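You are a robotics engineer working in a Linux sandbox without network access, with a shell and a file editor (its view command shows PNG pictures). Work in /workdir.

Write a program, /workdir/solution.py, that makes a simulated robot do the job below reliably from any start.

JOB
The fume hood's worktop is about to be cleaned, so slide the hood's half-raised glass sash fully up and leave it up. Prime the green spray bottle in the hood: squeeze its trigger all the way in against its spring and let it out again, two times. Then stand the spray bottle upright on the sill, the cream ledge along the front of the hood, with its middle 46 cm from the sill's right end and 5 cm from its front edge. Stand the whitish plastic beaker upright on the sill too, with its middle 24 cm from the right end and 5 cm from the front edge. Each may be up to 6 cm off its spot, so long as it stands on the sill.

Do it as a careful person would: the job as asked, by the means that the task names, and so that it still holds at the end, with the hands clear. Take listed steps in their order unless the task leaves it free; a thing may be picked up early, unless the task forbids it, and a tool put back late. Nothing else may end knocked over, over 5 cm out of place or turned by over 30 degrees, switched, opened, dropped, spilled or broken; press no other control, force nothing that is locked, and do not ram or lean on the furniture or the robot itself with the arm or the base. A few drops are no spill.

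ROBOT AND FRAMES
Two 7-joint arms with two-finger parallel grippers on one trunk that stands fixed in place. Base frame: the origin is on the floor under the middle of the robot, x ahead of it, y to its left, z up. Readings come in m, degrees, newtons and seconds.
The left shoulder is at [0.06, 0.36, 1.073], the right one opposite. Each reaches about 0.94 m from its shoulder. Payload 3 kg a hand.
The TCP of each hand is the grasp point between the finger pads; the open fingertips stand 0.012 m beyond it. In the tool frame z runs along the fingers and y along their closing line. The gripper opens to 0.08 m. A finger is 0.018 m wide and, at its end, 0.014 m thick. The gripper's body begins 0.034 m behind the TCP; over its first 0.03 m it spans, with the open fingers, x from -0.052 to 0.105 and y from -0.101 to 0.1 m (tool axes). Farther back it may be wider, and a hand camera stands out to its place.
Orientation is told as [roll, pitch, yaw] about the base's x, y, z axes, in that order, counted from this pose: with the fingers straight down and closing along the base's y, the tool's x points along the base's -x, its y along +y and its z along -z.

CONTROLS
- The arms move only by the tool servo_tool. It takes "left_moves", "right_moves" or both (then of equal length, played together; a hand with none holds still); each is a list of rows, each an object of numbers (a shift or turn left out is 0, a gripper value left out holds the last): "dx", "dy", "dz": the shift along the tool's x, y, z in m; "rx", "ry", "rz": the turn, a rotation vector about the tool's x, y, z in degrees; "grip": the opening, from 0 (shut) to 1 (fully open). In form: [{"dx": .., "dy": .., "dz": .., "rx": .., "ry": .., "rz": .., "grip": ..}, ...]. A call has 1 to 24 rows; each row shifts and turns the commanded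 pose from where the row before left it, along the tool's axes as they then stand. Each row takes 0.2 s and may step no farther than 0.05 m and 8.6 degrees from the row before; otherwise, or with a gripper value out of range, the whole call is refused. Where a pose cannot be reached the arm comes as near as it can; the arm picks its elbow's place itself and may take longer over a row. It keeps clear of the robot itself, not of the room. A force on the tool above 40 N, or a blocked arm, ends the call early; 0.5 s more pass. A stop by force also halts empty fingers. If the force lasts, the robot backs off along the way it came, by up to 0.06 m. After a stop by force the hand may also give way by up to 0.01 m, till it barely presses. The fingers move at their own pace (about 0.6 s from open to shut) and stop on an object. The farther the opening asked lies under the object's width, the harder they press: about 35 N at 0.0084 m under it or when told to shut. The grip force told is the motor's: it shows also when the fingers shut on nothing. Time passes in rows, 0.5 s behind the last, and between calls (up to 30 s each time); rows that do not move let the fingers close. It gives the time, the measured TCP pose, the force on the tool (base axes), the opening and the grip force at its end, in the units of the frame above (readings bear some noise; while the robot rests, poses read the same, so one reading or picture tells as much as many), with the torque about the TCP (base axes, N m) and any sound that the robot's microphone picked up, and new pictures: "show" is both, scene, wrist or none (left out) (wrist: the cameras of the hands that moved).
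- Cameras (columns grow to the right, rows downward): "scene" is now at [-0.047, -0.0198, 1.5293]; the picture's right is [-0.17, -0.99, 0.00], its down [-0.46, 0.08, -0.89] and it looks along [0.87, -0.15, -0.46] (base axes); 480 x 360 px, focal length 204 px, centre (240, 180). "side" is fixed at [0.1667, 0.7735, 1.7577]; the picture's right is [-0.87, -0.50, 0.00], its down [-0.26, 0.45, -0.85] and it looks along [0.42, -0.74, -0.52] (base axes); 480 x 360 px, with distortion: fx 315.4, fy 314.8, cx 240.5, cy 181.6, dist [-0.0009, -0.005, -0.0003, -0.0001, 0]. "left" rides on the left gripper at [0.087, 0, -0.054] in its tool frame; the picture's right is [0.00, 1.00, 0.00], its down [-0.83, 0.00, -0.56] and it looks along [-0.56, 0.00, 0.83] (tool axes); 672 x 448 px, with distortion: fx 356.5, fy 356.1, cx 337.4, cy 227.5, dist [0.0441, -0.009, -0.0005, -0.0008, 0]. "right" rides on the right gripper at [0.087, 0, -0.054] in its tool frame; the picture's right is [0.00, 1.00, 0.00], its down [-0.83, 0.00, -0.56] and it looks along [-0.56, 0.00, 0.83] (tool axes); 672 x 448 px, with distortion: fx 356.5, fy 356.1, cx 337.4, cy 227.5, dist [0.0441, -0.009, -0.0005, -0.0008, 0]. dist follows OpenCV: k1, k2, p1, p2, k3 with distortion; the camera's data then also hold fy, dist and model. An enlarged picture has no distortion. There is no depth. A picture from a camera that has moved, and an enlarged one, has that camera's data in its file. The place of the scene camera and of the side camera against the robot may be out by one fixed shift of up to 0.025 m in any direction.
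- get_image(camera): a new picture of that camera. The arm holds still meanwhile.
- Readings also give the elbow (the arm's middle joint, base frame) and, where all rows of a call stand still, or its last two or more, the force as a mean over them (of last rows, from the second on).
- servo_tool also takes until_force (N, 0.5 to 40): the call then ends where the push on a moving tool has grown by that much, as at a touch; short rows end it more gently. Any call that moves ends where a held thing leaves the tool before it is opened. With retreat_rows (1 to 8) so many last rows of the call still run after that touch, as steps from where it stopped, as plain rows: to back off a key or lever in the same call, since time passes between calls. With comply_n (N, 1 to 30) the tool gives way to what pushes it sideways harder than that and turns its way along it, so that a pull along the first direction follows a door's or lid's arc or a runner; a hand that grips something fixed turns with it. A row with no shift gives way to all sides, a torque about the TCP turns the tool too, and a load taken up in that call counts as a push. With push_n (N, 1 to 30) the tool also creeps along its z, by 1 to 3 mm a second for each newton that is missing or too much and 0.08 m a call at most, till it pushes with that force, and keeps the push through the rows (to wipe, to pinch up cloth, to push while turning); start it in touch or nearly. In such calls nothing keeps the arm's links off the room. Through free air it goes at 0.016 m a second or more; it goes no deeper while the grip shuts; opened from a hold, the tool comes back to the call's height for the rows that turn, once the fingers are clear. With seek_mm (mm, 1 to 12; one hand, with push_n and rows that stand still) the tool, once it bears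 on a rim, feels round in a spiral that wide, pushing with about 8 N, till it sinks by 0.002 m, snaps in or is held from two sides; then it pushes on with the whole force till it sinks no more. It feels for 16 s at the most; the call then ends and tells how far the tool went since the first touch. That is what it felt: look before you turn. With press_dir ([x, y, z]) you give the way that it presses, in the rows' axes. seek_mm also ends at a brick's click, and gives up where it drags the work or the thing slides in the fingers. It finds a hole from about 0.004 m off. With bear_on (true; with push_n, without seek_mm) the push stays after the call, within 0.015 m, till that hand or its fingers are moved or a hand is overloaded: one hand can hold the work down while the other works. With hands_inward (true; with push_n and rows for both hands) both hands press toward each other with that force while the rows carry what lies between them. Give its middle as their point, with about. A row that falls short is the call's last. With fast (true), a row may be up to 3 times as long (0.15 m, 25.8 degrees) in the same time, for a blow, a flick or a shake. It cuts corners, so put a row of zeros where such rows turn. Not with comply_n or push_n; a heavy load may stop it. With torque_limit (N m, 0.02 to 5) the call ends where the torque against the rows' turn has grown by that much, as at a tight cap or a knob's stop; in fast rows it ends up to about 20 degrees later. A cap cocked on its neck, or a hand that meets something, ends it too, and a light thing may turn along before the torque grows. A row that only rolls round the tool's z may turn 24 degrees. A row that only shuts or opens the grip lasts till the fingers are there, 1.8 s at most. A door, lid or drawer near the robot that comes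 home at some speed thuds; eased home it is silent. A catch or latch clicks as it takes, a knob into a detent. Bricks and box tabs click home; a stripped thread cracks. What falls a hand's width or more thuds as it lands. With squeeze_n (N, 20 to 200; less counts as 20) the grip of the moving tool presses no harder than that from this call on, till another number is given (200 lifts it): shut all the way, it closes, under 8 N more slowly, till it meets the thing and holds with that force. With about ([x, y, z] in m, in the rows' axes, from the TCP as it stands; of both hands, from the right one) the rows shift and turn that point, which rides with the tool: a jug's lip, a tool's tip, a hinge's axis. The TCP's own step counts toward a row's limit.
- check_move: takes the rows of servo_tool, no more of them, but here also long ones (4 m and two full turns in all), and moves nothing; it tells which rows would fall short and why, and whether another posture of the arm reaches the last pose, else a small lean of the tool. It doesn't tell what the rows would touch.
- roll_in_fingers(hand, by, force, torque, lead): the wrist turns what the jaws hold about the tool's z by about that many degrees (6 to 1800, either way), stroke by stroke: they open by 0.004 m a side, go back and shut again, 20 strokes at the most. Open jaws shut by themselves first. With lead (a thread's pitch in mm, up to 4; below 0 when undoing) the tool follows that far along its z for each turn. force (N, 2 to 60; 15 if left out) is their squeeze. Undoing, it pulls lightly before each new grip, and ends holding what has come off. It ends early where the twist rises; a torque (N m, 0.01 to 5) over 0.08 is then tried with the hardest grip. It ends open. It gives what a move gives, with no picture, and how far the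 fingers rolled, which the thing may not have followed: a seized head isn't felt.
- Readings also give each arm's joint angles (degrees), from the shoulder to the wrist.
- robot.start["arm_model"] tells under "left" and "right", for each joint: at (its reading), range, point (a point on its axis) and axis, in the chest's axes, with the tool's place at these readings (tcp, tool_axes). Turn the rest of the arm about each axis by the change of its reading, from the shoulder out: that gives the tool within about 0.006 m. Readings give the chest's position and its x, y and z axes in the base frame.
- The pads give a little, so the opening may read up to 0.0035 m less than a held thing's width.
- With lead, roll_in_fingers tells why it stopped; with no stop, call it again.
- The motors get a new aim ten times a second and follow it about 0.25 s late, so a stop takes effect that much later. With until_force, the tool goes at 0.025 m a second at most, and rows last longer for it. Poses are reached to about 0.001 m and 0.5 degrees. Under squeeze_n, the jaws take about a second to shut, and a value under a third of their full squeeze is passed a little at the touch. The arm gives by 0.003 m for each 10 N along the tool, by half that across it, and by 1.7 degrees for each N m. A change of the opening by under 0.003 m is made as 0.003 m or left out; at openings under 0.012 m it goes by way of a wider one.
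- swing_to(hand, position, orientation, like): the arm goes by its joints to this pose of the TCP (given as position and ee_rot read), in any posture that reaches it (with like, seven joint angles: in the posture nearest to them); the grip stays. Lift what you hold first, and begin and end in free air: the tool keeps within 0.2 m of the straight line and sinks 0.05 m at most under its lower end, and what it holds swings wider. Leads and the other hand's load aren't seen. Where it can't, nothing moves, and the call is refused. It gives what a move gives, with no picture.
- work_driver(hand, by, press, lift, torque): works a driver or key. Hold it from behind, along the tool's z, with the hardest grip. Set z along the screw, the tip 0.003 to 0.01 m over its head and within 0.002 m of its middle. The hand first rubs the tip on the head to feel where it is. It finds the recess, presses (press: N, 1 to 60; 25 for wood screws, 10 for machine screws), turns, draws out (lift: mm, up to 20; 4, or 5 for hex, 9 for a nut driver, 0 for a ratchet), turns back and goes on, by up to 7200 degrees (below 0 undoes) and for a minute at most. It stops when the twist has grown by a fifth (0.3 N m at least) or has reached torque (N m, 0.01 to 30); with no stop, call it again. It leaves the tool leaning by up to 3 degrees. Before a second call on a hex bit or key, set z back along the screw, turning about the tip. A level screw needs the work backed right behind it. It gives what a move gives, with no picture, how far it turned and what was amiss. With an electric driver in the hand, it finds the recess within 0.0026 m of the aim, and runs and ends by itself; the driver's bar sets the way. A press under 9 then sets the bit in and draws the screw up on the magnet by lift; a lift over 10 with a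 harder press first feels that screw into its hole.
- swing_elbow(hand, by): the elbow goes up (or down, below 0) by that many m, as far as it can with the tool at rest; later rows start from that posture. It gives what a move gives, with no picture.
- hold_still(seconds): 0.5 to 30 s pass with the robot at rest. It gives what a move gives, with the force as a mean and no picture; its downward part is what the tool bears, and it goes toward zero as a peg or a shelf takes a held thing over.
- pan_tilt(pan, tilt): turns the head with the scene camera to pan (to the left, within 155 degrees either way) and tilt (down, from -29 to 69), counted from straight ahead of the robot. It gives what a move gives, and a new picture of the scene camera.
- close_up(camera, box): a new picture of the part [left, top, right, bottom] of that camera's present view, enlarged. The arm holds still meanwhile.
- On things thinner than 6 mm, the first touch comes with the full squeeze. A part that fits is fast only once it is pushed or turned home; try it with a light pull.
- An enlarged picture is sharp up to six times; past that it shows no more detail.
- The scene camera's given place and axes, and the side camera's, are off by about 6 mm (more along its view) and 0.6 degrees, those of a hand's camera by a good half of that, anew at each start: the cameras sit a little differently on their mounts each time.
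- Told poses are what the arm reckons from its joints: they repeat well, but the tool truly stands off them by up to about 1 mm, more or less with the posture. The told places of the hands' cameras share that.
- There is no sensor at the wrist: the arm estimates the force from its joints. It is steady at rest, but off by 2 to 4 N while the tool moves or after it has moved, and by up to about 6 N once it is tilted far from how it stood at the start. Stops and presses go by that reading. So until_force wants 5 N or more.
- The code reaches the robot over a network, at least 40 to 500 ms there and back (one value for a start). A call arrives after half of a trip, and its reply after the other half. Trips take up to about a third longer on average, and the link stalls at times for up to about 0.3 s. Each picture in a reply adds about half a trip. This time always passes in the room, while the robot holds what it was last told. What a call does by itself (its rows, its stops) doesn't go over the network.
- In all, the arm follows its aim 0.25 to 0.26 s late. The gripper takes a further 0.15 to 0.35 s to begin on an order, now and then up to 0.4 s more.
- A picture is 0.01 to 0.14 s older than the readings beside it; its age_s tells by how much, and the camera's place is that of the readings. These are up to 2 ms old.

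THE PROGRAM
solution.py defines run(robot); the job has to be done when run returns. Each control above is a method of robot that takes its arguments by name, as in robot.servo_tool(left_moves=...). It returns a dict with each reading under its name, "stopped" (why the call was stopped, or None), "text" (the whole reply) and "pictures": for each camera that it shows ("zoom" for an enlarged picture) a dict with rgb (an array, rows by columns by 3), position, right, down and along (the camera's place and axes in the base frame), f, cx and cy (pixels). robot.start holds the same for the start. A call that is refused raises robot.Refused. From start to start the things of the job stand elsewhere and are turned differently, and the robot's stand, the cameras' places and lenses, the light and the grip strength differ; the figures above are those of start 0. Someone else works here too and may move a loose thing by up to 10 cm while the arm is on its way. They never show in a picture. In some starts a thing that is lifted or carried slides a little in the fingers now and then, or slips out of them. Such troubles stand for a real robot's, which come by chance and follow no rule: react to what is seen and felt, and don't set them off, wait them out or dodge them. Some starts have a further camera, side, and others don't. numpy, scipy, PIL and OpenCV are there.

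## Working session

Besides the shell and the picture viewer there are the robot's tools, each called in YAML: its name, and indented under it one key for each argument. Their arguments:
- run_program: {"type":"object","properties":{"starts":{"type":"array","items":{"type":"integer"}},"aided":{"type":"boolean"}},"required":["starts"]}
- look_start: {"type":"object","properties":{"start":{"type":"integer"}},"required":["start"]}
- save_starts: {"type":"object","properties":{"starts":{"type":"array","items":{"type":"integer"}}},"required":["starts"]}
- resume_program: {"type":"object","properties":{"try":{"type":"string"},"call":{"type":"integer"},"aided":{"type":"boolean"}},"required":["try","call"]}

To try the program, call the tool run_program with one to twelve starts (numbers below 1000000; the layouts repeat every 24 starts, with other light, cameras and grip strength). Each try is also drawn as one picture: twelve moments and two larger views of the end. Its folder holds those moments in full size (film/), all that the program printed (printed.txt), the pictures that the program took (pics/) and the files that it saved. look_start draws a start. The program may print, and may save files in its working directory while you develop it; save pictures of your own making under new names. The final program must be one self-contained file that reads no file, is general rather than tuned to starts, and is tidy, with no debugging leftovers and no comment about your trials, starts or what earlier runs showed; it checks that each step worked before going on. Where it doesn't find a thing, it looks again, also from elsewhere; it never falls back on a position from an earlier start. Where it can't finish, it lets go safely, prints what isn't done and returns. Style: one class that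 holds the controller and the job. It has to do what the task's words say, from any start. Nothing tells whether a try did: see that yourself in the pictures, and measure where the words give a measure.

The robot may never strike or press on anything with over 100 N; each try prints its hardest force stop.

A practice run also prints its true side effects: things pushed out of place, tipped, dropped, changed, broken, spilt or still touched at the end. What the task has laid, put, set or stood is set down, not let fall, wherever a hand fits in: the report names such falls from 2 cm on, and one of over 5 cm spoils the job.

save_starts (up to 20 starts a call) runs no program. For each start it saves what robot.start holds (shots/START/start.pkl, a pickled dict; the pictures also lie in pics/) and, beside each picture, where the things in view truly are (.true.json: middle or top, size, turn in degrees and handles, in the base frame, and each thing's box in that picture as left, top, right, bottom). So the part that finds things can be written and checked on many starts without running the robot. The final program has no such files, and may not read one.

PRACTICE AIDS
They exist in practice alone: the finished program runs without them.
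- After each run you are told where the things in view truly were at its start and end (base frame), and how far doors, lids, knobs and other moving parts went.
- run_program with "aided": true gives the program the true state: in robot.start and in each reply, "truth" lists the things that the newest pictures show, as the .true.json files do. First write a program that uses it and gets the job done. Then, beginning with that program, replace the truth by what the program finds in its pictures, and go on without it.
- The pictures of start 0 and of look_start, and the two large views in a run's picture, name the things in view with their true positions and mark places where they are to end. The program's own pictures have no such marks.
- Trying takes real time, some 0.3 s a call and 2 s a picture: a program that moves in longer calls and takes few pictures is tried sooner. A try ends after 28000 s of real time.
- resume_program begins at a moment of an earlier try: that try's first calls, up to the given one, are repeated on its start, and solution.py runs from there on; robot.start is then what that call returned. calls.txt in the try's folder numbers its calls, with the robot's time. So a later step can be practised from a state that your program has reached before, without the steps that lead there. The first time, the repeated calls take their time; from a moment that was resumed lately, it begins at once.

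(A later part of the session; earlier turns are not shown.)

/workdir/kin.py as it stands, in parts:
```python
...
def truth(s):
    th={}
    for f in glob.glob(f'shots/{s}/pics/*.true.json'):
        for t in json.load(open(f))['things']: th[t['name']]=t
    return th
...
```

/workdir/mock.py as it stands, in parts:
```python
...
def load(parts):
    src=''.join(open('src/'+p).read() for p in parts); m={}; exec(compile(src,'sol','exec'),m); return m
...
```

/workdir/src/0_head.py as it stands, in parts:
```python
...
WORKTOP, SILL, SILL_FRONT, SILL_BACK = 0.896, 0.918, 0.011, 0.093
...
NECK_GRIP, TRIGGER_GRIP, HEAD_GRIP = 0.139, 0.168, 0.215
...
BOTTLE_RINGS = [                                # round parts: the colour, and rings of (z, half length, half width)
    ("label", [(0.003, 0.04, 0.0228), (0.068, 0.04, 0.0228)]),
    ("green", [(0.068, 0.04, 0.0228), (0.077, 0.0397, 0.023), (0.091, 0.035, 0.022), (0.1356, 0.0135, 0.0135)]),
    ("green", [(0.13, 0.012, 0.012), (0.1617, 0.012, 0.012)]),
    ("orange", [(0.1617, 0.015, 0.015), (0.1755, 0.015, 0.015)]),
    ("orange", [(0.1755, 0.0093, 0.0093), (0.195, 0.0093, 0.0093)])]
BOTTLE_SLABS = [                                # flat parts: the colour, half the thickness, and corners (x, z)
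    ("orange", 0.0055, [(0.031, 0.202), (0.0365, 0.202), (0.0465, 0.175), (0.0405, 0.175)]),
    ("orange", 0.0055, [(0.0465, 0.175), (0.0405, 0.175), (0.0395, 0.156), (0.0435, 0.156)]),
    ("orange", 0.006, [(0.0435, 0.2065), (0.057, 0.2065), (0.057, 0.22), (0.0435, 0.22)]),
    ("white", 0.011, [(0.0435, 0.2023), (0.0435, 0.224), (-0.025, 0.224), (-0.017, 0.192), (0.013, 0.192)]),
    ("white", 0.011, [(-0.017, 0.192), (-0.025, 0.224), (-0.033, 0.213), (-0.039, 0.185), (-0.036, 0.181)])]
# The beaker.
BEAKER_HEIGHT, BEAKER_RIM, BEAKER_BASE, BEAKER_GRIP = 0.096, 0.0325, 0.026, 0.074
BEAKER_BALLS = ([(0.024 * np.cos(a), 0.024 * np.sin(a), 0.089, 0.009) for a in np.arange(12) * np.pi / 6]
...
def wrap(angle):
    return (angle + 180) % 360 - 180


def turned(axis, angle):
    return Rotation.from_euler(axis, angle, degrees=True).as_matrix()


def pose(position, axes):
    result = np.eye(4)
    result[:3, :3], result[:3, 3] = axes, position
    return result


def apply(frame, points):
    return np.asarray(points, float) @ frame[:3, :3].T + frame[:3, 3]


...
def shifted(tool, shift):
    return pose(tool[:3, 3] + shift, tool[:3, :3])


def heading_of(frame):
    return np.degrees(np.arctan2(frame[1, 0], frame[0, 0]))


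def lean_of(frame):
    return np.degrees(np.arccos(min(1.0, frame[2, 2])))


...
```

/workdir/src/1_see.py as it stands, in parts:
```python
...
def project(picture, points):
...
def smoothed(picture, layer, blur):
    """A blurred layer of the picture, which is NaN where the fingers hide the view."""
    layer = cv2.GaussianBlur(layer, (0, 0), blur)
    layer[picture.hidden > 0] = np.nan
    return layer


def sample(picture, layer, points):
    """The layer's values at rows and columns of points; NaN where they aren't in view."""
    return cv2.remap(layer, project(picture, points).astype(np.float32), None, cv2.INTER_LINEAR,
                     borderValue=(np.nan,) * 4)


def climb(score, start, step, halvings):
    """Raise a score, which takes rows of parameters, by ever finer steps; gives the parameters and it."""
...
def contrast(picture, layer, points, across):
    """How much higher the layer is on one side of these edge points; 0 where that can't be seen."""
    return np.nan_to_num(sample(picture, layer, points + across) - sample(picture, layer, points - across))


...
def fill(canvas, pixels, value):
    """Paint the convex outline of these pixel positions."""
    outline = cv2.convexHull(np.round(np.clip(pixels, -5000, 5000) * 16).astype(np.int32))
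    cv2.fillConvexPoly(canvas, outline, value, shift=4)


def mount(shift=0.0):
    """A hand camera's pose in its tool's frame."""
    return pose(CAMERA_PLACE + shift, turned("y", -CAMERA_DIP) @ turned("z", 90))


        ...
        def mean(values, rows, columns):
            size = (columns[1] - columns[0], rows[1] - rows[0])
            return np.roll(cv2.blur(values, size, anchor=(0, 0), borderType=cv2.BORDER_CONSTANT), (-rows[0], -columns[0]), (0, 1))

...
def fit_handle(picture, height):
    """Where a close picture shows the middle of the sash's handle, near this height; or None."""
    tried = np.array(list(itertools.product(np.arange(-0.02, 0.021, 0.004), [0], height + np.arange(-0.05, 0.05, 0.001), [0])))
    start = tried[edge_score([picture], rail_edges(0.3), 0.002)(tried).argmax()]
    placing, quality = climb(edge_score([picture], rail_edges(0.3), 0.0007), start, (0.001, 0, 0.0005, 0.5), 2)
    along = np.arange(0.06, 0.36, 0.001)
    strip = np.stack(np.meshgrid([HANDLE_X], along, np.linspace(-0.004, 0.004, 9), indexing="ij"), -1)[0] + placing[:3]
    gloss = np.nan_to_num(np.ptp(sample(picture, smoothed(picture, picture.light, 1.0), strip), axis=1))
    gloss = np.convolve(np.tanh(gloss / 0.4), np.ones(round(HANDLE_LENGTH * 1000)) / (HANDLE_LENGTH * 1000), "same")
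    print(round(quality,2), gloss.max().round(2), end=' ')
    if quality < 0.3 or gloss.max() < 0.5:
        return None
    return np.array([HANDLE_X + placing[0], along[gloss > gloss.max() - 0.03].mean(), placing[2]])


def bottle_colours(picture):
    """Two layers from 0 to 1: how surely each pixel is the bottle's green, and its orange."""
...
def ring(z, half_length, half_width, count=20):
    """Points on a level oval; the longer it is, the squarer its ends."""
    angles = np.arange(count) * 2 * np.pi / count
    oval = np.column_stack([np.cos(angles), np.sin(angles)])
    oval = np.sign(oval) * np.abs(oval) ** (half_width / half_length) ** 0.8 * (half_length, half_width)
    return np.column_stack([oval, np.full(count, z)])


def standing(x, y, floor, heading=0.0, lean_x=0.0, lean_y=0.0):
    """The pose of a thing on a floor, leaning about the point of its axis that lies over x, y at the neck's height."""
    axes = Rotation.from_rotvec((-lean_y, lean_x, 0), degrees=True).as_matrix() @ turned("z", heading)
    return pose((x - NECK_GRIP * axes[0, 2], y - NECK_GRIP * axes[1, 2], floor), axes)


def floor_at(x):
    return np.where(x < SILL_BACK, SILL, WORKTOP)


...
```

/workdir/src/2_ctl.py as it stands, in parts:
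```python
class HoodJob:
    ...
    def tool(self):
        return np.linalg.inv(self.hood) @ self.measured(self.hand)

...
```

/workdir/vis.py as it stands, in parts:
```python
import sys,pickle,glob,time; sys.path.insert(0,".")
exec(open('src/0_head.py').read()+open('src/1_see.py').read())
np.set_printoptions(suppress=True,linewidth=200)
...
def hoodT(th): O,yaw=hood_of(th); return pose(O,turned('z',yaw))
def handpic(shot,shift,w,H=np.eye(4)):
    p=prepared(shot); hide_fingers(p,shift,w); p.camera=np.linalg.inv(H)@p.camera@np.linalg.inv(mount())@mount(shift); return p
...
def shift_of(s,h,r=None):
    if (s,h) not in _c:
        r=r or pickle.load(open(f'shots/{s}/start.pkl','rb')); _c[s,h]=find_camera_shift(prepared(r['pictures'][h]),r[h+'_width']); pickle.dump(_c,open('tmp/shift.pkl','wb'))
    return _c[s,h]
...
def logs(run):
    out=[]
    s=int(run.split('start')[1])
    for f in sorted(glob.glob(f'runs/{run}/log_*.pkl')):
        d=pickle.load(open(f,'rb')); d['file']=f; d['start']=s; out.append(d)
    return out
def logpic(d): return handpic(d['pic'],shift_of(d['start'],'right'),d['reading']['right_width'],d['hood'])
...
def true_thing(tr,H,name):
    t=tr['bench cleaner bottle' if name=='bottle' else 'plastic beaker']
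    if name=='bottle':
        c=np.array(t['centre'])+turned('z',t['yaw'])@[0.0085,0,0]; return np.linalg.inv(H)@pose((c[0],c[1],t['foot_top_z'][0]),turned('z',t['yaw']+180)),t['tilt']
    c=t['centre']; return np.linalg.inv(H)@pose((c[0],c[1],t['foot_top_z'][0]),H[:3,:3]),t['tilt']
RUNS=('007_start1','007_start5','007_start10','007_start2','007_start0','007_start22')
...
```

View /workdir/tmp/a.png

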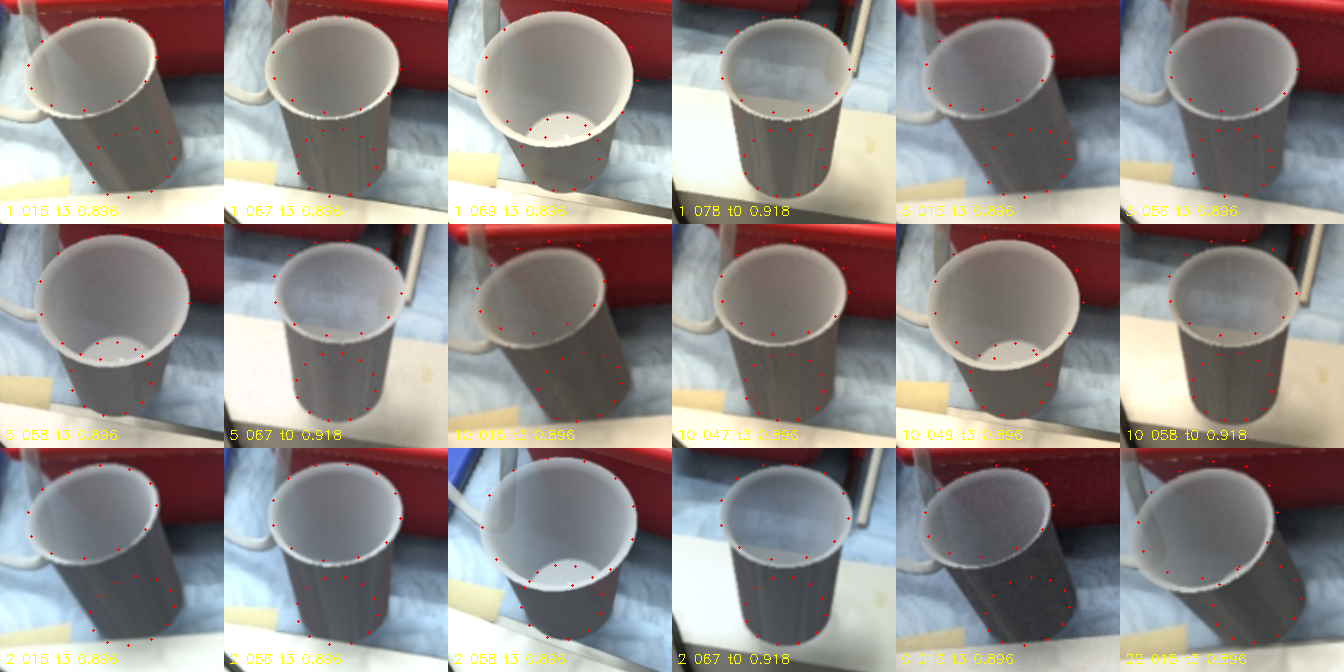

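```bash
cd /workdir && python3 - <<'EOF'
s=open('src/1_see.py').read()
i=s.index('def floor_at')
s=s[:i]+'''def standing_places(step):
    """Rows of (x, y, floor) all over the sill and the worktop."""
    return np.array([(x, y, floor) for first, last, floor in ((0.025, 0.085, SILL), (0.11, 0.36, WORKTOP))
                     for x in np.arange(first, last, step) for y in np.arange(0.03, 0.7, step)])


def bottle_match(picture):
    """A function that draws the bottle at a pose; it gives the area that agrees with the picture, less the
    area that doesn't, and that as a share of the area drawn."""
    paints = {"green": (1, 0, 0), "orange": (0, 2, 0), "label": (0, 0, 1), "white": (0, 0, 0)}
    parts = ([(colour, np.concatenate([ring(*size) for size in rings])) for colour, rings in BOTTLE_RINGS]
             + [(colour, [(x, y, z) for x, z in corners for y in (-half, half)]) for colour, half, corners in BOTTLE_SLABS])
    corners = np.concatenate([points for _, points in parts])
    ends = np.cumsum([0] + [len(points) for _, points in parts])
    green, orange = bottle_colours(picture)
    worth = np.dstack([2 * green - 1, 2 * orange - 1, green]) * (picture.hidden == 0)[..., None]

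    def match(bottle):
        pixels = project(picture, apply(bottle, corners))
        left, top = np.clip(pixels.min(0), 0, np.subtract(green.shape[::-1], 1)).astype(int)
        right, bottom = np.clip(pixels.max(0) + 2, 1, green.shape[::-1]).astype(int)
        canvas = np.zeros((bottom - top, right - left, 3), np.float32)
        nozzle_in_front = (picture.camera[:3, 3] - bottle[:3, 3]) @ bottle[:3, 0] > 0.045
        for part in (0, 1, 2, 3, 4, 5, 6, 8, 9, 7) if nozzle_in_front else (5, 6, 7, 0, 1, 2, 3, 4, 8, 9):
            fill(canvas, pixels[ends[part]:ends[part + 1]] - (left, top), paints[parts[part][0]])
        agreed = float(np.einsum("ijk,ijk", canvas, worth[top:bottom, left:right]))
        return agreed, agreed / (np.dot(cv2.sumElems(canvas), (1, 1, 0.5, 0)) + 300)
    return match


def settle_bottle(match, floor, start, steps, trials):
    """The best fitting placing near a start, (x, y, heading) and maybe two leans, and how well it fits."""
    simplex = np.vstack([start - np.array(steps) / len(steps), start + np.diag(steps)])
    fit = minimize(lambda placing: -match(standing(floor, *placing))[0], start, method="Nelder-Mead",
                   options={"initial_simplex": simplex, "maxfev": trials, "xatol": 1, "fatol": 0.5})
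    return -fit.fun, floor, fit.x


def find_bottle(picture, guess=None):
    """The pose of the bottle that stands in this picture, at a guess or anywhere; None if none does."""
    match = bottle_match(picture)
    if guess is None:
        places = standing_places(0.004)
        green, orange = (smoothed(picture, layer, 2.0) for layer in bottle_colours(picture))
        body = [(x, y, z) for z, r in ((0.075, 0.018), (0.1, 0.016), (0.13, 0.008)) for x, y in ring(0, r, r, 4)[:, :2]]
        score = (np.nan_to_num(sample(picture, green, places[:, None] + body)).mean(1)
                 + np.nan_to_num(sample(picture, orange, places[:, None] + ring(0.17, 0.01, 0.01, 4))).mean(1) / 3)
        fits = []
        for floor in (SILL, WORKTOP):
            here = score * (places[:, 2] == floor)
            if here.max() > max(0.6, 0.8 * score.max()):
                x, y, _ = places[here > here.max() - 0.05].mean(0)
                fits += [settle_bottle(match, floor, (x, y, heading), (0.008, 0.008, 15), 35) for heading in range(0, 360, 40)]
        starts = [(floor, placing) for _, floor, placing in sorted(fits, key=lambda fit: -fit[0])[:3]]
    else:
        starts = [(guess[2, 3], (*apply(guess, (0, 0, NECK_GRIP))[:2], heading_of(guess)))]
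    fits = [settle_bottle(match, floor, (*placing, 0, 0), (0.004, 0.004, 8, 2, 2), 250) for floor, placing in starts]
    if not fits:
        return None
    _, floor, placing = max(fits, key=lambda fit: fit[0])
    bottle = standing(floor, *placing)
    print('q%.2f'%match(bottle)[1],[round(f[0]) for f in fits],end=' ')
    return bottle if match(bottle)[1] > 0.7 and lean_of(bottle) < 12 else None


def beaker_score(picture, reach):
    """A score for rows of (x, y, floor, the rim's shift in x and y): is there a bright rim over darker sides?"""
    layer = smoothed(picture, picture.light, reach / 0.0035)
    outward = ring(0, 1, 1, 24)

    def score(placings):
        foot = placings[:, None, :3]
        top = foot + np.pad(placings[:, None, 3:], ((0, 0), (0, 0), (0, 1))) + (0, 0, BEAKER_HEIGHT)
        inner, rim, outer = (sample(picture, layer, top + (BEAKER_RIM + off) * outward) for off in (-1.5 * reach, 0, 1.5 * reach))
        ridge = np.nan_to_num(np.tanh((rim - inner) / 0.1) + np.tanh(np.abs(rim - outer) / 0.1) + np.tanh((rim - outer) / 0.1)) / 3
        across = np.cross(foot - picture.camera[:3, 3], (0, 0, 1))
        across = across / np.linalg.norm(across, axis=2, keepdims=True) * np.repeat([-1, 1], 6)[:, None]
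        part = np.tile(np.linspace(0.05, 0.7, 6), 2)[:, None]
        walls = foot + part * (top - foot) + (BEAKER_BASE + part * (BEAKER_RIM - 0.001 - BEAKER_BASE)) * across
        return 0.65 * ridge.mean(1) + 0.35 * np.tanh(contrast(picture, layer, walls, reach * across) / 0.15).mean(1)
    return score


def find_beaker(picture):
    """The pose of the beaker that stands in this picture; None if none does."""
    places = np.pad(standing_places(0.003), ((0, 0), (0, 2)))
    coarse, fine = beaker_score(picture, 0.0045), beaker_score(picture, 0.0025)
    starts = places[np.argsort(-coarse(places))[:12]]
    placing, quality = max((climb(fine, start, (0.002, 0.002, 0, 0.002, 0.002), 2) for start in starts), key=lambda fit: fit[1])
    print('q%.2f'%quality,(placing[3:]*1000).round(1),end=' ')
    return pose(placing[:3] + (*placing[3:], 0), np.eye(3)) if quality > 0.55 else None
'''
s=s.replace("def standing(x, y, floor, heading=0.0,","def standing(floor, x, y, heading,")
open('src/1_see.py','w').write(s)
s=open('src/0_head.py').read()
s=s.replace("0.096, 0.0325, 0.026, 0.074","0.094, 0.0318, 0.026, 0.074")
open('src/0_head.py','w').write(s)
EOF
cat > tmp/f.py <<'EOF'
exec(open('vis.py').read())
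for run in RUNS:
    for d in logs(run)[1:]:
        p=logpic(d); print(run[9:],d['file'][-7:-4],d['tag'][:8],end=' | ')
        B,tilt=true_thing(d['truth'],d['hood'],'bottle'); t=time.time()
        T=find_bottle(p); print('t',tilt,None if T is None else f"{((apply(T,(0,0,.139))-B[:3,3]-[0,0,.139])*1000).round()} {wrap(heading_of(T)-heading_of(B)):.0f}",'%.1fs'%(time.time()-t),end=' | ')
        B,tilt=true_thing(d['truth'],d['hood'],'beaker'); t=time.time()
        T=find_beaker(p); print(None if T is None else ((T-B)[:3,3]*1000).round(),'%.1fs'%(time.time()-t))
EOF
OMP_NUM_THREADS=1 python3 tmp/f.py
```

```text
1 015 find1 | q0.85 [6299, 6275, 4049] t 0 [ 0.  0. -0.] 1 1.5s | q0.71 [1.5 1. ] [-1.  2.  0.] 1.6s
1 018 find bot | q0.95 [8725, 8711, 6403] t 0 [ 2. -2. -0.] 0 1.4s | q0.77 [6.5 4. ] [-2.  2.  0.] 1.6s
1 020 glance b | t 0 None 0.5s | q0.57 [1.5 2. ] [  40. -101.    0.] 1.4s
1 028 find bot | t 1 None 0.5s | q0.55 [4.  2.5] [  40. -100.    0.] 1.5s
1 030 glance b | q0.87 [35832, 35820, 35840] t 1 [ 1.  1. -0.] 1 1.8s | q0.55 [3.5 1. ] None 1.5s
1 038 find bot | q0.85 [41422, 41415, 41414] t 1 [ 1. -1. -0.] -0 1.9s | q0.51 [ 2.  -3.5] None 1.3s
1 040 glance b | q0.82 [23932, 23964, 23995] t 1 [ 0.  0. -0.] -0 1.6s | q0.55 [-28.5  -0.5] None 1.5s
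1 054 find bot | q0.86 [28175, 28157, 28148] t 3 [ 2. -0. -0.] 0 1.9s | q0.50 [-1.5 -6. ] None 1.6s
1 056 glance b | q0.89 [31970, 31822, 31987] t 3 [ 3. -1. -0.] -2 1.8s | q0.53 [-2.  9.] None 1.4s
1 065 find bot | q0.76 [33908, 33874, 33815] t 0 [-1.  1. -0.] -0 2.6s | q0.66 [3. 4.] [-2.  1.  0.] 1.4s
1 067 find bea | q0.81 [13813, 13822, 13791] t 0 [ 1. -2. -0.] -4 1.5s | q0.89 [15.5  6.5] [-1.  2.  0.] 1.8s
1 069 glance b | t 0 None 0.5s | q0.74 [ 0. -2.] [-1.  3.  0.] 1.2s
1 078 find bea | q0.90 [11156, 11133, 11133] t 0 [-0. -2. -0.] -5 1.5s | q0.88 [11.5  2. ] [-2. -1.  0.] 1.5s
5 015 find1 | q0.90 [6173, 6180, 6175] t 5 [-1. -1.  2.] -2 1.4s | q0.72 [ 0.5 -1. ] [-3.  2.  0.] 1.2s
5 017 find bot | q0.86 [7410, 7437, 7434] t 5 [-0. -2.  2.] -3 1.4s | q0.78 [7.5 4. ] [-3.  1.  0.] 1.5s
5 019 glance b | q0.88 [25918, 25912, 25932] t 5 [ 2. -4.  2.] -1 1.9s | q0.50 [ 2.  -2.5] None 1.5s
5 027 find bot | q0.85 [27497, 27471, 27328] t 1 [ 3. -1. -0.] -2 2.0s | q0.49 [4.5 8.5] None 1.4s
5 029 glance b | q0.88 [22812, 22756, 22784] t 1 [ 2. -1. -0.] 0 1.7s | q0.55 [ 1.  -1.5] None 1.6s
5 043 find bot | q0.86 [25491, 25464, 25458] t 3 [ 0. -2. -0.] 1 1.9s | q0.58 [15.5  0.5] [ 214. -247.    0.] 1.5s
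5 045 glance b | q0.86 [27131, 27128, 27127] t 3 [ 5. -3. -0.] 1 1.8s | q0.49 [-3.  4.] None 1.4s
5 054 find bot | q0.76 [27790, 27776, 27788] t 0 [-1. -0. -0.] -1 2.5s | q0.68 [-8. 13.] [-4.  3.  0.] 1.2s
5 056 find bea | q0.87 [16044, 16043, 16054] t 0 [ 1. -3. -0.] -4 1.6s | q0.89 [20.5  9.5] [-3.  1.  0.] 1.4s
5 058 glance b | t 0 None 0.5s | q0.75 [-3.  -3.5] [-1.  1.  0.] 1.3s
5 067 find bea | q0.92 [12045, 12051, 12049] t 0 [ 0. -4. -0.] -5 1.6s | q0.86 [10.  4.] [-2. -0.  0.] 1.2s
10 015 find1 | q0.74 [6816, 6807, 6816] t 0 [-3.  1. -0.] -2 1.7s | q0.69 [-1.   0.5] [-7.  2.  0.] 1.4s
10 017 find bot | q0.80 [7931, 6184, 6403] t 0 [-1.  2. -0.] -1 1.7s | q0.84 [17.5  4. ] [-6.  3.  0.] 1.7s
10 019 glance b | q0.83 [22755, 22756, 22752] t 0 [-2.  1. -0.] -2 1.8s | q0.50 [-2.  0.] None 1.4s
10 034 find bot | q0.81 [26381, 26382, 26379] t 0 [-3.  0. -0.] -2 2.0s | q0.61 [-5. -4.] [ 183. -226.    0.] 1.1s
10 036 glance b | q0.85 [30592, 30559, 30545] t 0 [-2.  1. -0.] 1 2.1s | q0.51 [4. 0.] None 1.3s
10 045 find bot | q0.80 [31026, 31053, 31046] t 0 [-1.  0. -0.] 0 2.7s | q0.60 [ 4. -1.] [-99. 150.  22.] 1.3s
10 047 find bea | q0.83 [14079, 14083, 14063] t 0 [-3. -5. -0.] -3 1.7s | q0.89 [14.5  7.5] [-5.  2.  0.] 1.3s
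10 049 glance b | t 0 None 0.4s | q0.75 [-4.5 -3. ] [-4.  3.  0.] 1.9s
10 058 find bea | q0.92 [11188, 11164, 11189] t 0 [-6. -5. -0.] -4 2.0s | q0.86 [11.   3.5] [-4.  0.  0.] 1.3s
2 015 find1 | q0.88 [3933, 3943, 3944] t 0 [ 1. -0. -0.] 2 1.5s | q0.77 [12.5 12. ] [-1.  1.  0.] 1.3s
2 017 find bot | q0.91 [6538, 6530, 6528] t 0 [ 1. -2. -0.] -2 1.7s | q0.86 [25.  3.] [-2. -0.  0.] 1.6s
2 019 glance b | q0.92 [22661, 22671, 22662] t 0 [ 2. -3. -0.] -1 2.1s | q0.51 [-4.5 -3.5] None 1.4s
2 027 find bot | q0.95 [23392, 23408, 23421] t 0 [ 3. -2. -0.] -0 2.3s | q0.42 [7.5 4.5] None 1.3s
2 029 glance b | q0.84 [21771, 21775, 21768] t 0 [ 2. -3. -0.] 1 2.3s | q0.45 [ 0.  -2.5] None 1.3s
2 043 find bot | q0.84 [26508, 26370, 26483] t 1 [ 2. -2. -0.] 1 2.2s | q0.54 [ 3.5 -2. ] None 1.3s
2 045 glance b | q0.83 [25195, 25136, 25175] t 1 [ 6. -5. -0.] 1 1.9s | q0.47 [-4.   3.5] None 1.4s
2 054 find bot | q0.78 [25556, 25558, 25386] t 0 [ 3. -1. -0.] -1 2.4s | q0.73 [0.5 8. ] [1. 0. 0.] 1.3s
2 056 find bea | q0.84 [14040, 14016, 14034] t 0 [ 2. -2. -0.] -3 1.7s | q0.89 [14.5  6. ] [-0.  1.  0.] 1.5s
2 058 glance b | t 0 None 0.5s | q0.72 [-1.  -3.5] [1. 0. 0.] 1.4s
2 067 find bea | q0.93 [11247, 11247, 11245] t 0 [ 3. -1. -0.] -6 1.5s | q0.89 [11.   3.5] [-1. -0.  0.] 1.5s
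0 016 find1 | q0.89 [8204, 8203, 8199] t 0 [ 0.  2. -0.] 1 1.4s | q0.73 [1.  1.5] [-3.  3.  0.] 1.1s
0 019 find bot | q0.83 [8610, 8620, 7254] t 0 [ 4. -1. -0.] 2 1.5s | q0.84 [17.   5.5] [-3.  2.  0.] 1.4s
0 021 glance b | q0.84 [32887, 32983, 27166] t 0 [ 2.  1. -0.] 3 2.3s | q0.39 [-5.   5.5] None 1.3s
0 029 find bot | q0.82 [38004, 38010, 37862] t 0 [ 3.  2. -0.] 4 2.6s | q0.48 [ 1. -2.] None 1.3s
0 031 glance b | q0.85 [23807, 23799, 23791] t 0 [ 1.  1. -0.] 2 2.2s | q0.43 [3.5 6.5] None 1.3s
0 045 find bot | t 24 None 0.4s | q0.40 [7.5 3. ] None 1.1s
0 047 glance b | t 47 None 0.5s | q0.44 [-4.   7.5] None 1.2s
0 048 find bot | t 47 None 0.5s | q0.44 [4.5 3. ] None 1.3s
22 015 find1 | q0.88 [4793, 4800, 4795] t 0 [-3.  4. -0.] -1 1.7s | q0.79 [ 8.  13.5] [-5.  3.  0.] 1.4s
22 017 find bot | q0.89 [7370, 7371, 7369] t 0 [ 1.  3. -0.] -3 1.4s | q0.85 [8.  4.5] [-4.  3.  0.] 1.3s
22 019 glance b | q0.88 [27982, 28019, 27936] t 0 [-0.  1. -0.] -2 1.7s | q0.53 [0.  5.5] None 1.0s
22 027 find bot | q0.89 [32850, 32811, 32859] t 0 [-1.  1. -0.] -1 1.8s | q0.49 [-5.5 -2. ] None 1.0s
22 029 glance b | q0.84 [25057, 25079, 25081] t 0 [-1.  2. -0.] 1 1.7s | q0.55 [6.5 1.5] [   8. -166.    0.] 1.1s
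22 043 find bot | t 19 None 0.4s | q0.35 [9. 5.] None 1.5s
22 045 glance b | t 43 None 1.1s | q0.37 [-14.  10.] None 1.8s
22 046 find bot | t 43 None 0.7s | q0.35 [-4.  -1.5] None 1.4s
22 048 glance b | t 50 None 0.5s | q0.43 [-9.  10.5] None 1.5s
22 049 find bot | t 50 None 0.4s | q0.42 [-8.5 11.5] None 2.2s
22 051 glance b | t 41 None 0.5s | q0.39 [-1.5 -1.5] None 1.4s
22 052 find bot | t 41 None 0.5s | q0.39 [-2.5  1. ] None 1.2s
22 054 glance b | t 37 None 0.4s | q0.40 [-6. 15.] None 1.1s
22 055 find bot | t 37 None 0.4s | q0.38 [ 6. -4.] None 1.1s
22 057 glance b | t 8 None 0.5s | q0.72 [6.  5.5] [-5.  4.  0.] 2.1s
22 058 find bot | t 16 None 0.5s | q0.55 [-7.   3.5] [ 30. -73.   0.] 1.3s
```

```bash
cd /workdir && python3 - <<'EOF'
s=open('src/1_see.py').read()
i=s.index('def beaker_score')
s=s[:i]+'''def beaker_score(picture, reach):
    """A score for rows of (x, y, floor): is there a bright rim round a plain mouth, over plain, darker walls?"""
    layer = smoothed(picture, picture.light, reach / 0.0035)
    outward = ring(0, 1, 1, 24)
    heights = np.repeat([0.1, 0.3, 0.5, 0.7], 2)[:, None]

    def score(places):
        foot = places[:, None]
        inner, rim, outer, mouth = (sample(picture, layer, foot + (0, 0, BEAKER_HEIGHT) + (BEAKER_RIM + off) * outward)
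                                    for off in (-1.5 * reach, 0, 1.5 * reach, -0.012))
        ridge = np.tanh((rim - inner) / 0.1) + np.tanh(np.abs(rim - outer) / 0.1) + np.tanh((rim - outer) / 0.1)
        rough = np.tanh(np.abs(mouth - np.roll(mouth, 1, 1)) / 0.2)
        across = np.cross(foot - picture.camera[:3, 3], (0, 0, 1))
        across = across / np.linalg.norm(across, axis=2, keepdims=True) * np.tile([-1, 1], 4)[:, None]
        walls = foot + heights * (0, 0, BEAKER_HEIGHT) + (BEAKER_BASE + heights * (BEAKER_RIM - BEAKER_BASE)) * across
        darker = np.tanh(contrast(picture, layer, walls, 1.4 * reach * across) / 0.15)
        global PARTS; PARTS=np.c_[np.nan_to_num(ridge / 3).mean(1), darker.mean(1), np.nan_to_num(rough, nan=1).mean(1)]
        return 0.7 * np.nan_to_num(ridge / 3).mean(1) + 0.3 * darker.mean(1) - 0.5 * np.nan_to_num(rough, nan=1).mean(1)
    return score


def find_beaker(picture):
    """The pose of the beaker that stands in this picture; None if none does."""
    places = standing_places(0.0035)
    starts = places[np.argsort(-beaker_score(picture, 0.0045)(places))[:12]]
    fine = beaker_score(picture, 0.0025)
    place, quality = max((climb(fine, start, (0.002, 0.002, 0), 2) for start in starts), key=lambda fit: fit[1])
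    fine(place[None]); print('q%.2f'%quality,PARTS[0].round(2),end=' ')
    return pose(place, np.eye(3)) if quality > 0.1 else None
'''
open('src/1_see.py','w').write(s)
EOF
cat > tmp/f.py <<'EOF'
exec(open('vis.py').read())
import io,contextlib
bad=[]
for run in RUNS:
    for d in logs(run)[1:]:
        p=logpic(d)
        B,tilt=true_thing(d['truth'],d['hood'],'beaker'); t=time.time()
        o=io.StringIO()
        with contextlib.redirect_stdout(o): T=find_beaker(p)
        px=project(p,apply(B,(0,0,.094))); vis=(0<px[0]<672 and 0<px[1]<448)
        if vis: print(run[9:],d['file'][-7:-4],d['tag'][:8],px.round(),o.getvalue(),None if T is None else ((T-B)[:3,3]*1000).round(),'%.1fs'%(time.time()-t))
        else: bad.append(o.getvalue())
print(sorted(bad)[::-1][:10])
EOF
OMP_NUM_THREADS=1 python3 tmp/f.py
```

```text
1 015 find1 [218. 214.] q0.62 [0.83 0.42 0.16]  [-1.  3.  0.] 0.7s
1 018 find bot [222. 257.] q0.62 [0.92 0.14 0.14]  [-2.  2.  0.] 0.6s
1 020 glance b [126. 305.] q0.45 [0.64 0.28 0.16]  [-1.  2.  0.] 0.6s
1 028 find bot [220. 403.] q0.28 [0.27 0.67 0.22]  [ -47. -227.   22.] 0.6s
1 065 find bot [495. 222.] q0.47 [0.38 0.94 0.16]  [-101.  143.   22.] 0.9s
1 067 find bea [335. 177.] q0.64 [0.94 0.18 0.15]  [-1.  2.  0.] 0.7s
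1 069 glance b [337. 173.] q0.66 [0.88 0.54 0.23]  [-2.  4.  0.] 0.8s
1 078 find bea [338. 177.] q0.73 [0.82 0.86 0.2 ]  [-2. -1.  0.] 0.7s
5 015 find1 [227. 209.] q0.60 [0.83 0.33 0.16]  [-3.  2.  0.] 0.7s
5 017 find bot [228. 253.] q0.61 [0.93 0.08 0.12]  [-3.  1.  0.] 0.8s
5 054 find bot [558. 258.] q0.48 [0.39 1.   0.17]  [-103.  139.   22.] 0.8s
5 056 find bea [342. 178.] q0.64 [0.95 0.16 0.14]  [-3.  1.  0.] 0.8s
5 058 glance b [345. 175.] q0.67 [0.87 0.46 0.16]  [-1.  1.  0.] 0.9s
5 067 find bea [341. 176.] q0.74 [0.79 0.9  0.16]  [-2. -1.  0.] 0.8s
10 015 find1 [219. 210.] q0.62 [0.8  0.41 0.13]  [-6.  2.  0.] 1.0s
10 017 find bot [223. 254.] q0.69 [0.95 0.28 0.13]  [-5.  3.  0.] 0.9s
10 045 find bot [458. 206.] q0.45 [0.38 0.99 0.22]  [-101.  148.   22.] 1.0s
10 047 find bea [338. 175.] q0.64 [0.93 0.17 0.13]  [-5.  2.  0.] 1.0s
10 049 glance b [337. 170.] q0.66 [0.86 0.41 0.14]  [-3.  2.  0.] 1.0s
10 058 find bea [338. 175.] q0.73 [0.79 0.89 0.18]  [-4.  0.  0.] 1.0s
2 015 find1 [217. 212.] q0.59 [0.81 0.32 0.15]  [-1.  2.  0.] 1.0s
2 017 find bot [215. 259.] q0.67 [0.94 0.24 0.13]  [-2. -0.  0.] 0.8s
2 054 find bot [578. 290.] q0.56 [0.78 0.26 0.12]  [0. 2. 0.] 1.0s
2 056 find bea [335. 180.] q0.65 [0.88 0.34 0.14]  [ 0. -0.  0.] 0.7s
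2 058 glance b [329. 179.] q0.63 [0.78 0.59 0.19]  [1. 2. 0.] 1.0s
2 067 find bea [333. 180.] q0.76 [0.83 0.92 0.2 ]  [-1. -0.  0.] 0.9s
0 016 find1 [220. 210.] q0.64 [0.84 0.44 0.17]  [-3.  3.  0.] 1.0s
0 019 find bot [223. 254.] q0.61 [0.94 0.04 0.13]  [-3.  2.  0.] 1.0s
22 015 find1 [214. 213.] q0.58 [0.86 0.19 0.15]  [-5.  2.  0.] 1.0s
22 017 find bot [215. 260.] q0.71 [0.96 0.35 0.14]  [-4.  3.  0.] 0.9s
22 048 glance b [ 16. 351.] q0.28 [0.28 0.58 0.19]  [ 86. -74.   0.] 1.0s
22 049 find bot [ 15. 352.] q0.26 [0.27 0.53 0.18]  [ 90. -75.   0.] 1.0s
22 051 glance b [ 34. 362.] q0.25 [0.3  0.36 0.14]  [ 87. -75.   0.] 1.0s
22 052 find bot [ 34. 363.] q0.24 [0.27 0.36 0.13]  [ 91. -75.   0.] 1.0s
22 054 glance b [ 62. 307.] q0.30 [0.35 0.31 0.08]  [ 92. -77.   0.] 0.8s
22 055 find bot [ 62. 307.] q0.30 [0.35 0.32 0.08]  [ 92. -77.   0.] 0.9s
22 057 glance b [ 78. 250.] q0.48 [0.78 0.03 0.15]  [-5.  4.  0.] 1.0s
22 058 find bot [ 77. 253.] q0.44 [0.36 0.91 0.17]  [ 30. -73.   0.] 0.9s
['q0.45 [0.36 0.92 0.15] ', 'q0.42 [0.5  0.5  0.15] ', 'q0.41 [0.38 0.74 0.16] ', 'q0.40 [0.41 0.65 0.17] ', 'q0.40 [0.31 0.76 0.1 ] ', 'q0.38 [0.44 0.69 0.26] ', 'q0.38 [0.38 0.62 0.14] ', 'q0.38 [0.31 0.77 0.14] ', 'q0.37 [0.26 0.87 0.15] ', 'q0.35 [0.39 0.35 0.06] ']
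```

```bash
cd /workdir && python3 - <<'EOF'
s=open('src/1_see.py').read()
s=s.replace("        global PARTS; PARTS=np.c_[np.nan_to_num(ridge / 3).mean(1), darker.mean(1), np.nan_to_num(rough, nan=1).mean(1)]\n","")
s=s.replace("return 0.7 * np.nan_to_num(ridge / 3).mean(1) + 0.3 * darker.mean(1) - 0.5 * np.nan_to_num(rough, nan=1).mean(1)","return 0.85 * np.nan_to_num(ridge / 3).mean(1) + 0.15 * darker.mean(1) - 0.3 * np.nan_to_num(rough, nan=1).mean(1)")
s=s.replace("    fine(place[None]); print('q%.2f'%quality,PARTS[0].round(2),end=' ')\n","    NOTE('beaker q%.2f'%quality)\n").replace("quality > 0.1 else","quality > 0.52 else")
s=s.replace("    print('q%.2f'%match(bottle)[1],[round(f[0]) for f in fits],end=' ')\n","    NOTE('bottle q%.2f'%match(bottle)[1])\n")
s=s.replace("    print(round(quality,2), gloss.max().round(2), end=' ')\n","    NOTE('handle q%.2f %.2f'%(quality, gloss.max()))\n")
open('src/1_see.py','w').write(s)
EOF
sed -i '2a NOTE=lambda t: print(t,end=" ")' vis.py
ls runs/008_start0/pics runs/009_start0/pics runs/010_start0/pics | grep -v json | tr '\n' ' '; cat runs/010_start0/printed.txt | cut -c1-220 | head -50; cat src/x2.py; cat runs/005_start0/pics/018_right.json
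```

```text
runs/008_start0/pics: 044_right.png 046_right.png 050_right.png 053_right.png 055_right.png 059_right.png 062_right.png 064_right.png 066_right.png 069_right.png 071_right.png  runs/009_start0/pics: 045_right.png 047_right.png 052_right.png 055_right.png 057_right.png 062_right.png 065_right.png 067_right.png 073_right.png 077_right.png 079_right.png 083_right.png 087_right.png 089_right.png 094_right.png 097_right.png 100_right.png 106_right.png 109_right.png  runs/010_start0/pics: 045_right.png 051_right.png 054_right.png 060_right.png 063_right.png 069_right.png 072_right.png 078_right.png 082_right.png 088_right.png 091_right.png 097_right.png 100_right.png 106_right.png 109_right.png   1 t=   0.0 get_image  0 r p=[0.1329 0.1142 1.0584] h=-41 pi=3 F=None w=None g=None {'camera': 'right'} 
   >> open centre [0.139 0.118 1.009] yaw 49.0 tilt 0 [0.896, 1.121] trig -0.0 pivot in tool [0.0407 0.0194 0.0001] w 0.08
  2 t=  56.0 servo_too  1 r p=[0.1327 0.1141 1.0639] h=-41 pi=3 F=[2.0, 0.6, -0.3] w=0.08 g=0.0  
TRIAL 0.167 0 0.0065 200
  3 t=  57.4 servo_too  1 r p=[0.1327 0.114  1.064 ] h=-41 pi=3 F=[1.9, 0.5, -0.3] w=0.0699 g=0.1 {'squeeze_n': 200} 
  4 t=  59.1 servo_too  2 r p=[0.1367 0.1189 1.0642] h=-41 pi=3 F=[0.8, 0.2, 2.7] w=0.0529 g=30.1  
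  5 t=  59.9 servo_too  1 r p=[0.1367 0.1189 1.0642] h=-41 pi=3 F=[0.9, 0.2, 2.7] w=0.0529 g=30.3  
  6 t=   0.0 get_image  0 r p=[0.1367 0.1189 1.0642] h=-41 pi=3 F=None w=None g=None {'camera': 'right'} 
   >> pressed centre [0.138 0.118 1.01 ] yaw 49.0 tilt 2 [0.896, 1.124] trig 20.0 pivot in tool [0.037  0.0245 0.0001] w 0.0529
  7 t=  61.1 servo_too  2 r p=[0.1333 0.1147 1.0634] h=-41 pi=3 F=[2.7, 1.6, 0.9] w=0.0798 g=0.1  
  8 t=  61.9 servo_too  1 r p=[0.1334 0.1146 1.0634] h=-41 pi=3 F=[2.8, 1.6, 0.9] w=0.0798 g=0.0  
  9 t=   0.0 get_image  0 r p=[0.1334 0.1146 1.0634] h=-41 pi=3 F=None w=None g=None {'camera': 'right'} 
   >> open centre [0.136 0.115 1.009] yaw 49.0 tilt 0 [0.896, 1.121] trig -0.0 pivot in tool [0.0358 0.0241 0.0002] w 0.0798
 10 t=  62.9 servo_too  1 r p=[0.13   0.1112 1.064 ] h=-41 pi=3 F=[2.6, 1.6, 1.3] w=0.0798 g=0.0  
TRIAL 0.167 0 0.0055 20
 11 t=  64.1 servo_too  1 r p=[0.13   0.1111 1.064 ] h=-41 pi=3 F=[2.6, 1.6, 1.3] w=0.0699 g=0.1 {'squeeze_n': 20} 
 12 t=  65.5 servo_too  2 r p=[0.1332 0.1147 1.0632] h=-41 pi=3 F=[3.0, 1.8, 0.8] w=0.0559 g=12.3  
 13 t=  66.3 servo_too  1 r p=[0.1336 0.1152 1.0632] h=-41 pi=3 F=[4.0, 2.4, 0.9] w=0.0531 g=20.1  
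 14 t=   0.0 get_image  0 r p=[0.1336 0.1152 1.0632] h=-41 pi=3 F=None w=None g=None {'camera': 'right'} 
   >> pressed centre [0.136 0.115 1.009] yaw 49.0 tilt 0 [0.896, 1.122] trig 20.0 pivot in tool [ 0.0371  0.0237 -0.0003] w 0.0531
 15 t=  67.5 servo_too  2 r p=[0.1301 0.1115 1.0639] h=-41 pi=3 F=[2.2, 1.0, 1.0] w=0.08 g=0.1  
 16 t=  68.3 servo_too  1 r p=[0.1302 0.1115 1.0639] h=-41 pi=3 F=[2.2, 1.1, 0.9] w=0.08 g=0.0  
 17 t=   0.0 get_image  0 r p=[0.1302 0.1115 1.0639] h=-41 pi=3 F=None w=None g=None {'camera': 'right'} 
   >> open centre [0.137 0.116 1.009] yaw 49.0 tilt 0 [0.896, 1.121] trig -0.0 pivot in tool [0.0352 0.0175 0.0002] w 0.08
 18 t=  69.3 servo_too  1 r p=[0.1305 0.1134 1.066 ] h=-41 pi=3 F=[1.9, 1.0, 0.8] w=0.08 g=0.1  
TRIAL 0.169 0 0.0055 200
 19 t=  70.5 servo_too  1 r p=[0.1312 0.1134 1.0657] h=-41 pi=3 F=[2.0, 1.0, 0.7] w=0.0699 g=0.1 {'squeeze_n': 200} 
 20 t=  72.1 servo_too  2 r p=[0.1346 0.1167 1.0664] h=-41 pi=3 F=[2.0, 0.4, 4.3] w=0.0531 g=34.6  
 21 t=  72.9 servo_too  1 r p=[0.1346 0.1167 1.0664] h=-41 pi=3 F=[2.1, 0.4, 4.4] w=0.0531 g=34.9  
 22 t=   0.0 get_image  0 r p=[0.1346 0.1167 1.0664] h=-41 pi=3 F=None w=None g=None {'camera': 'right'} 
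   >> pressed centre [0.137 0.116 1.009] yaw 49.0 tilt 1 [0.896, 1.122] trig 20.0 pivot in tool [0.0338 0.0243 0.0003] w 0.0531
 23 t=  74.5 servo_too  2 r p=[0.1312 0.113  1.0661] h=-41 pi=3 F=[3.4, 1.0, 1.7] w=0.08 g=0.0  
 24 t=  75.4 servo_too  1 r p=[0.1312 0.113  1.0661] h=-41 pi=3 F=[3.4, 1.0, 1.8] w=0.08 g=0.1  
 25 t=   0.0 get_image  0 r p=[0.1312 0.113  1.0661] h=-41 pi=3 F=None w=None g=None {'camera': 'right'} 
   >> open centre [0.136 0.116 1.009] yaw 49.0 tilt 0 [0.896, 1.121] trig -0.0 pivot in tool [0.0331 0.0207 0.0004] w 0.08
 26 t=  76.4 servo_too  1 r p=[0.1301 0.1122 1.0673] h=-41 pi=3 F=[3.9, 1.4, -0.7] w=0.08 g=0.0  
TRIAL 0.171 0 0.0055 200
 27 t=  77.6 servo_too  1 r p=[0.1301 0.1123 1.0672] h=-41 pi=3 F=[4.0, 1.8, 0.2] w=0.0701 g=0.7 {'squeeze_n': 200} 
 28 t=  80.0 servo_too  2 r p=[0.1337 0.1162 1.0671] h=-41 pi=3 F=[1.6, 1.4, 1.4] w=0.0533 g=34.9  
 29 t=  80.8 servo_too  1 r p=[0.1338 0.1162 1.0671] h=-41 pi=3 F=[1.9, 1.4, 1.4] w=0.0533 g=34.9  
 30 t=   0.0 get_image  0 r p=[0.1338 0.1162 1.0671] h=-41 pi=3 F=None w=None g=None {'camera': 'right'} 
   >> pressed centre [0.136 0.116 1.009] yaw 48.0 tilt 0 [0.896, 1.122] trig 20.0 pivot in tool [ 0.0329  0.0242 -0.0003] w 0.0533
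 31 t=  83.2 servo_too  2 r p=[0.1302 0.1127 1.0683] h=-41 pi=3 F=[2.9, 1.9, 2.1] w=0.08 g=0.2  
 32 t=  84.0 servo_too  1 r p=[0.1301 0.1123 1.0676] h=-41 pi=3 F=[2.9, 1.9, 2.1] w=0.08 g=0.1  
 33 t=   0.0 get_image  0 r p=[0.1301 0.1123 1.0676] h=-41 pi=3 F=None w=None g=None {'camera': 'right'} 
   >> open centre [0.141 0.124 1.009] yaw 47.0 tilt 1 [0.896, 1.123] trig -0.0 pivot in tool [ 0.0314  0.0123 -0.0016] w 0.08
 34 t=  84.9 servo_too  1 r p=[0.1331 0.1186 1.0628] h=-41 pi=3 F=[1.8, 2.0, 0.9] w=0.08 g=0.1  
TRIAL 0.1655 0 0.0055 200
 35 t=  85.9 servo_too  1 r p=[0.1333 0.1189 1.0623] h=-41 pi=3 F=[2.2, 2.5, 0.9] w=0.0701 g=0.4 {'squeeze_n': 200} 
 36 t=  87.5 servo_too  2 r p=[0.1365 0.1226 1.0618] h=-41 pi=3 F=[2.4, 2.2, 0.8] w=0.0525 g=34.2  

def state(d, j, tag):
    j.call("get_image", camera="right")
    b = d.truth_db["bench cleaner bottle"]; t = d.truth_db["bench cleaner bottle trigger"]
    Hi = np.linalg.inv(j.hood); Ti = np.linalg.inv(j.measured("right"))
    print("   >>", tag, "centre", apply(Hi, b["centre"]).round(4), "yaw", b["yaw"], "tilt", b["tilt"], b["foot_top_z"], "trig", t.get("now"), "pivot in tool", apply(Ti, t["pivot"]).round(4), "w", j.width)
    return apply(Hi, t["pivot"]), b["yaw"] + 180

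def run(robot):
    np.set_printoptions(suppress=True)
    d = Dev(robot); j = d.job = HoodJob(d)
    j.hood = pose((0.705, -0.26, 0), np.eye(3))
    free = COLLAR_RADIUS + TRIGGER_OUT
    for z, roll, shift, force in [(0.167, 0, 0.0065, 200), (0.167, 0, 0.0055, 20), (0.169, 0, 0.0055, 200), (0.171, 0, 0.0055, 200), (0.1655, 0, 0.0055, 200), (0.167, 3, 0.0055, 200), (0.169, 0, 0.0055, 20)]:
        for _ in range(1):
            p, n = state(d, j, "open")
            ahead = turned("z", n)[:, 0]
            mid = p - ahead * 0.0195 - turned("z", -41)[:, 0] * 0.002; mid[2] = 0.896 + z
            hold = aimed(mid, -41, 3)
            if gap_between(hold, j.tool)[0] < 0.001: break
            j.move(hold)
        print("TRIAL", z, roll, shift, force)
        side = np.sign(hold[:3, 1] @ ahead)
        home = shifted(hold, -hold[:3, 1] * side * shift) @ pose((0, 0, 0), turned("z", roll * side))
        j.grip(free + 0.006, squeeze_n=force)
        j.move(home, step=shift / 1.9, opening=0); j.grip(0); state(d, j, "pressed")
        j.move(hold, step=shift / 1.9, opening=FULL_OPENING); j.grip(FULL_OPENING)
    state(d, j, "open")
{"position": [0.586, -0.1622, 1.2668], "right": [-0.0017, -0.005, -1.0], "down": [-0.5604, 0.8282, -0.0031], "along": [0.8282, 0.5604, -0.0043], "f": 356.5, "cx": 337.4, "cy": 227.5, "fy": 356.1, "dist": [0.0441, -0.009, -0.0005, -0.0008, 0], "model": "radial", "age_s": 0.077}
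```

```bash
cd /workdir && cat >> vis.py <<'EOF'
import json
def filepic(f,s,w,H):
    c=json.load(open(f.replace('.png','.json'))); c['rgb']=cv2.imread(f)[:,:,::-1]; return handpic(c,shift_of(s,'right'),w,H)
EOF
cat > tmp/f.py <<'EOF'
exec(open('vis.py').read())
import re
H=hoodT(truth(0))
for k in ('018','021'): print(fit_handle(filepic(f'runs/005_start0/pics/{k}_right.png',0,0.045,H),1.29))
ims=[]
for run in ('010','009'):
  L=[l for l in open(f'runs/{run}_start0/printed.txt') if '>>' in l]; F=sorted(glob.glob(f'runs/{run}_start0/pics/*_right.png'))
  for l,f in zip(L,F):
    if 'open' not in l: continue
    c=np.array(re.search(r'centre \[(.*?)\]',l).group(1).split(),float); yaw=float(re.search(r'yaw (\S+)',l).group(1)); c=c+turned('z',yaw)@[.0085,0,0]
    B=pose((c[0],c[1],.896),turned('z',yaw+180)); p=filepic(f,0,0.08,H); t=time.time()
    T=find_bottle(p,shifted(B,[.004,.004,0])); tool=p.camera@np.linalg.inv(mount(shift_of(0,'right')))
    print(re.search(r'tilt \d+',l).group(0),None if T is None else ((tool[:3,:3].T@(apply(T,(0,0,.168))-apply(B,(0,0,.168)))*1000).round(1),round(wrap(heading_of(T)-heading_of(B))),round(lean_of(T),1)),round(time.time()-t,2))
    if T is not None: p.colours=bottle_colours(p); ims.append(p.rgb[:,:,::-1])
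cv2.imwrite('tmp/a.png',np.hstack(ims[:2]))
EOF
OMP_NUM_THREADS=1 python3 tmp/f.py
```

```text
handle q0.66 0.97 [0.01625 0.1805  1.26775]
handle q0.59 0.93 [0.01775 0.1795  1.2675 ]
bottle q0.46 tilt 0 None 0.76
bottle q0.39 tilt 0 None 0.59
bottle q0.40 tilt 0 None 0.67
bottle q0.39 tilt 0 None 0.64
bottle q0.34 tilt 1 None 0.66
bottle q0.43 tilt 0 None 0.66
bottle q0.40 tilt 0 None 0.74
bottle q0.38 tilt 0 None 0.65
bottle q0.46 tilt 0 None 0.75
bottle q0.41 tilt 0 None 0.57
bottle q0.38 tilt 0 None 0.64
bottle q0.44 tilt 0 None 0.73
bottle q0.42 tilt 1 None 0.67
bottle q0.44 tilt 0 None 0.75
bottle q0.46 tilt 0 None 0.7
bottle q0.43 tilt 0 None 0.58
bottle q0.44 tilt 0 None 0.6
bottle q0.49 tilt 0 None 0.69
bottle q0.58 tilt 2 None 0.6
bottle q0.46 tilt 1 None 0.54
bottle q0.55 tilt 1 None 0.74Traceback (most recent call last):
  File "/workdir/tmp/f.py", line 15, in <module>
    cv2.imwrite('tmp/a.png',np.hstack(ims[:2]))
                            ~~~~~~~~~^^^^^^^^^
    return _nx.concatenate(arrs, 1, dtype=dtype, casting=casting)
           ~~~~~~~~~~~~~~~^^^^^^^^^^^^^^^^^^^^^^^^^^^^^^^^^^^^^^^
ValueError: need at least one array to concatenate
```

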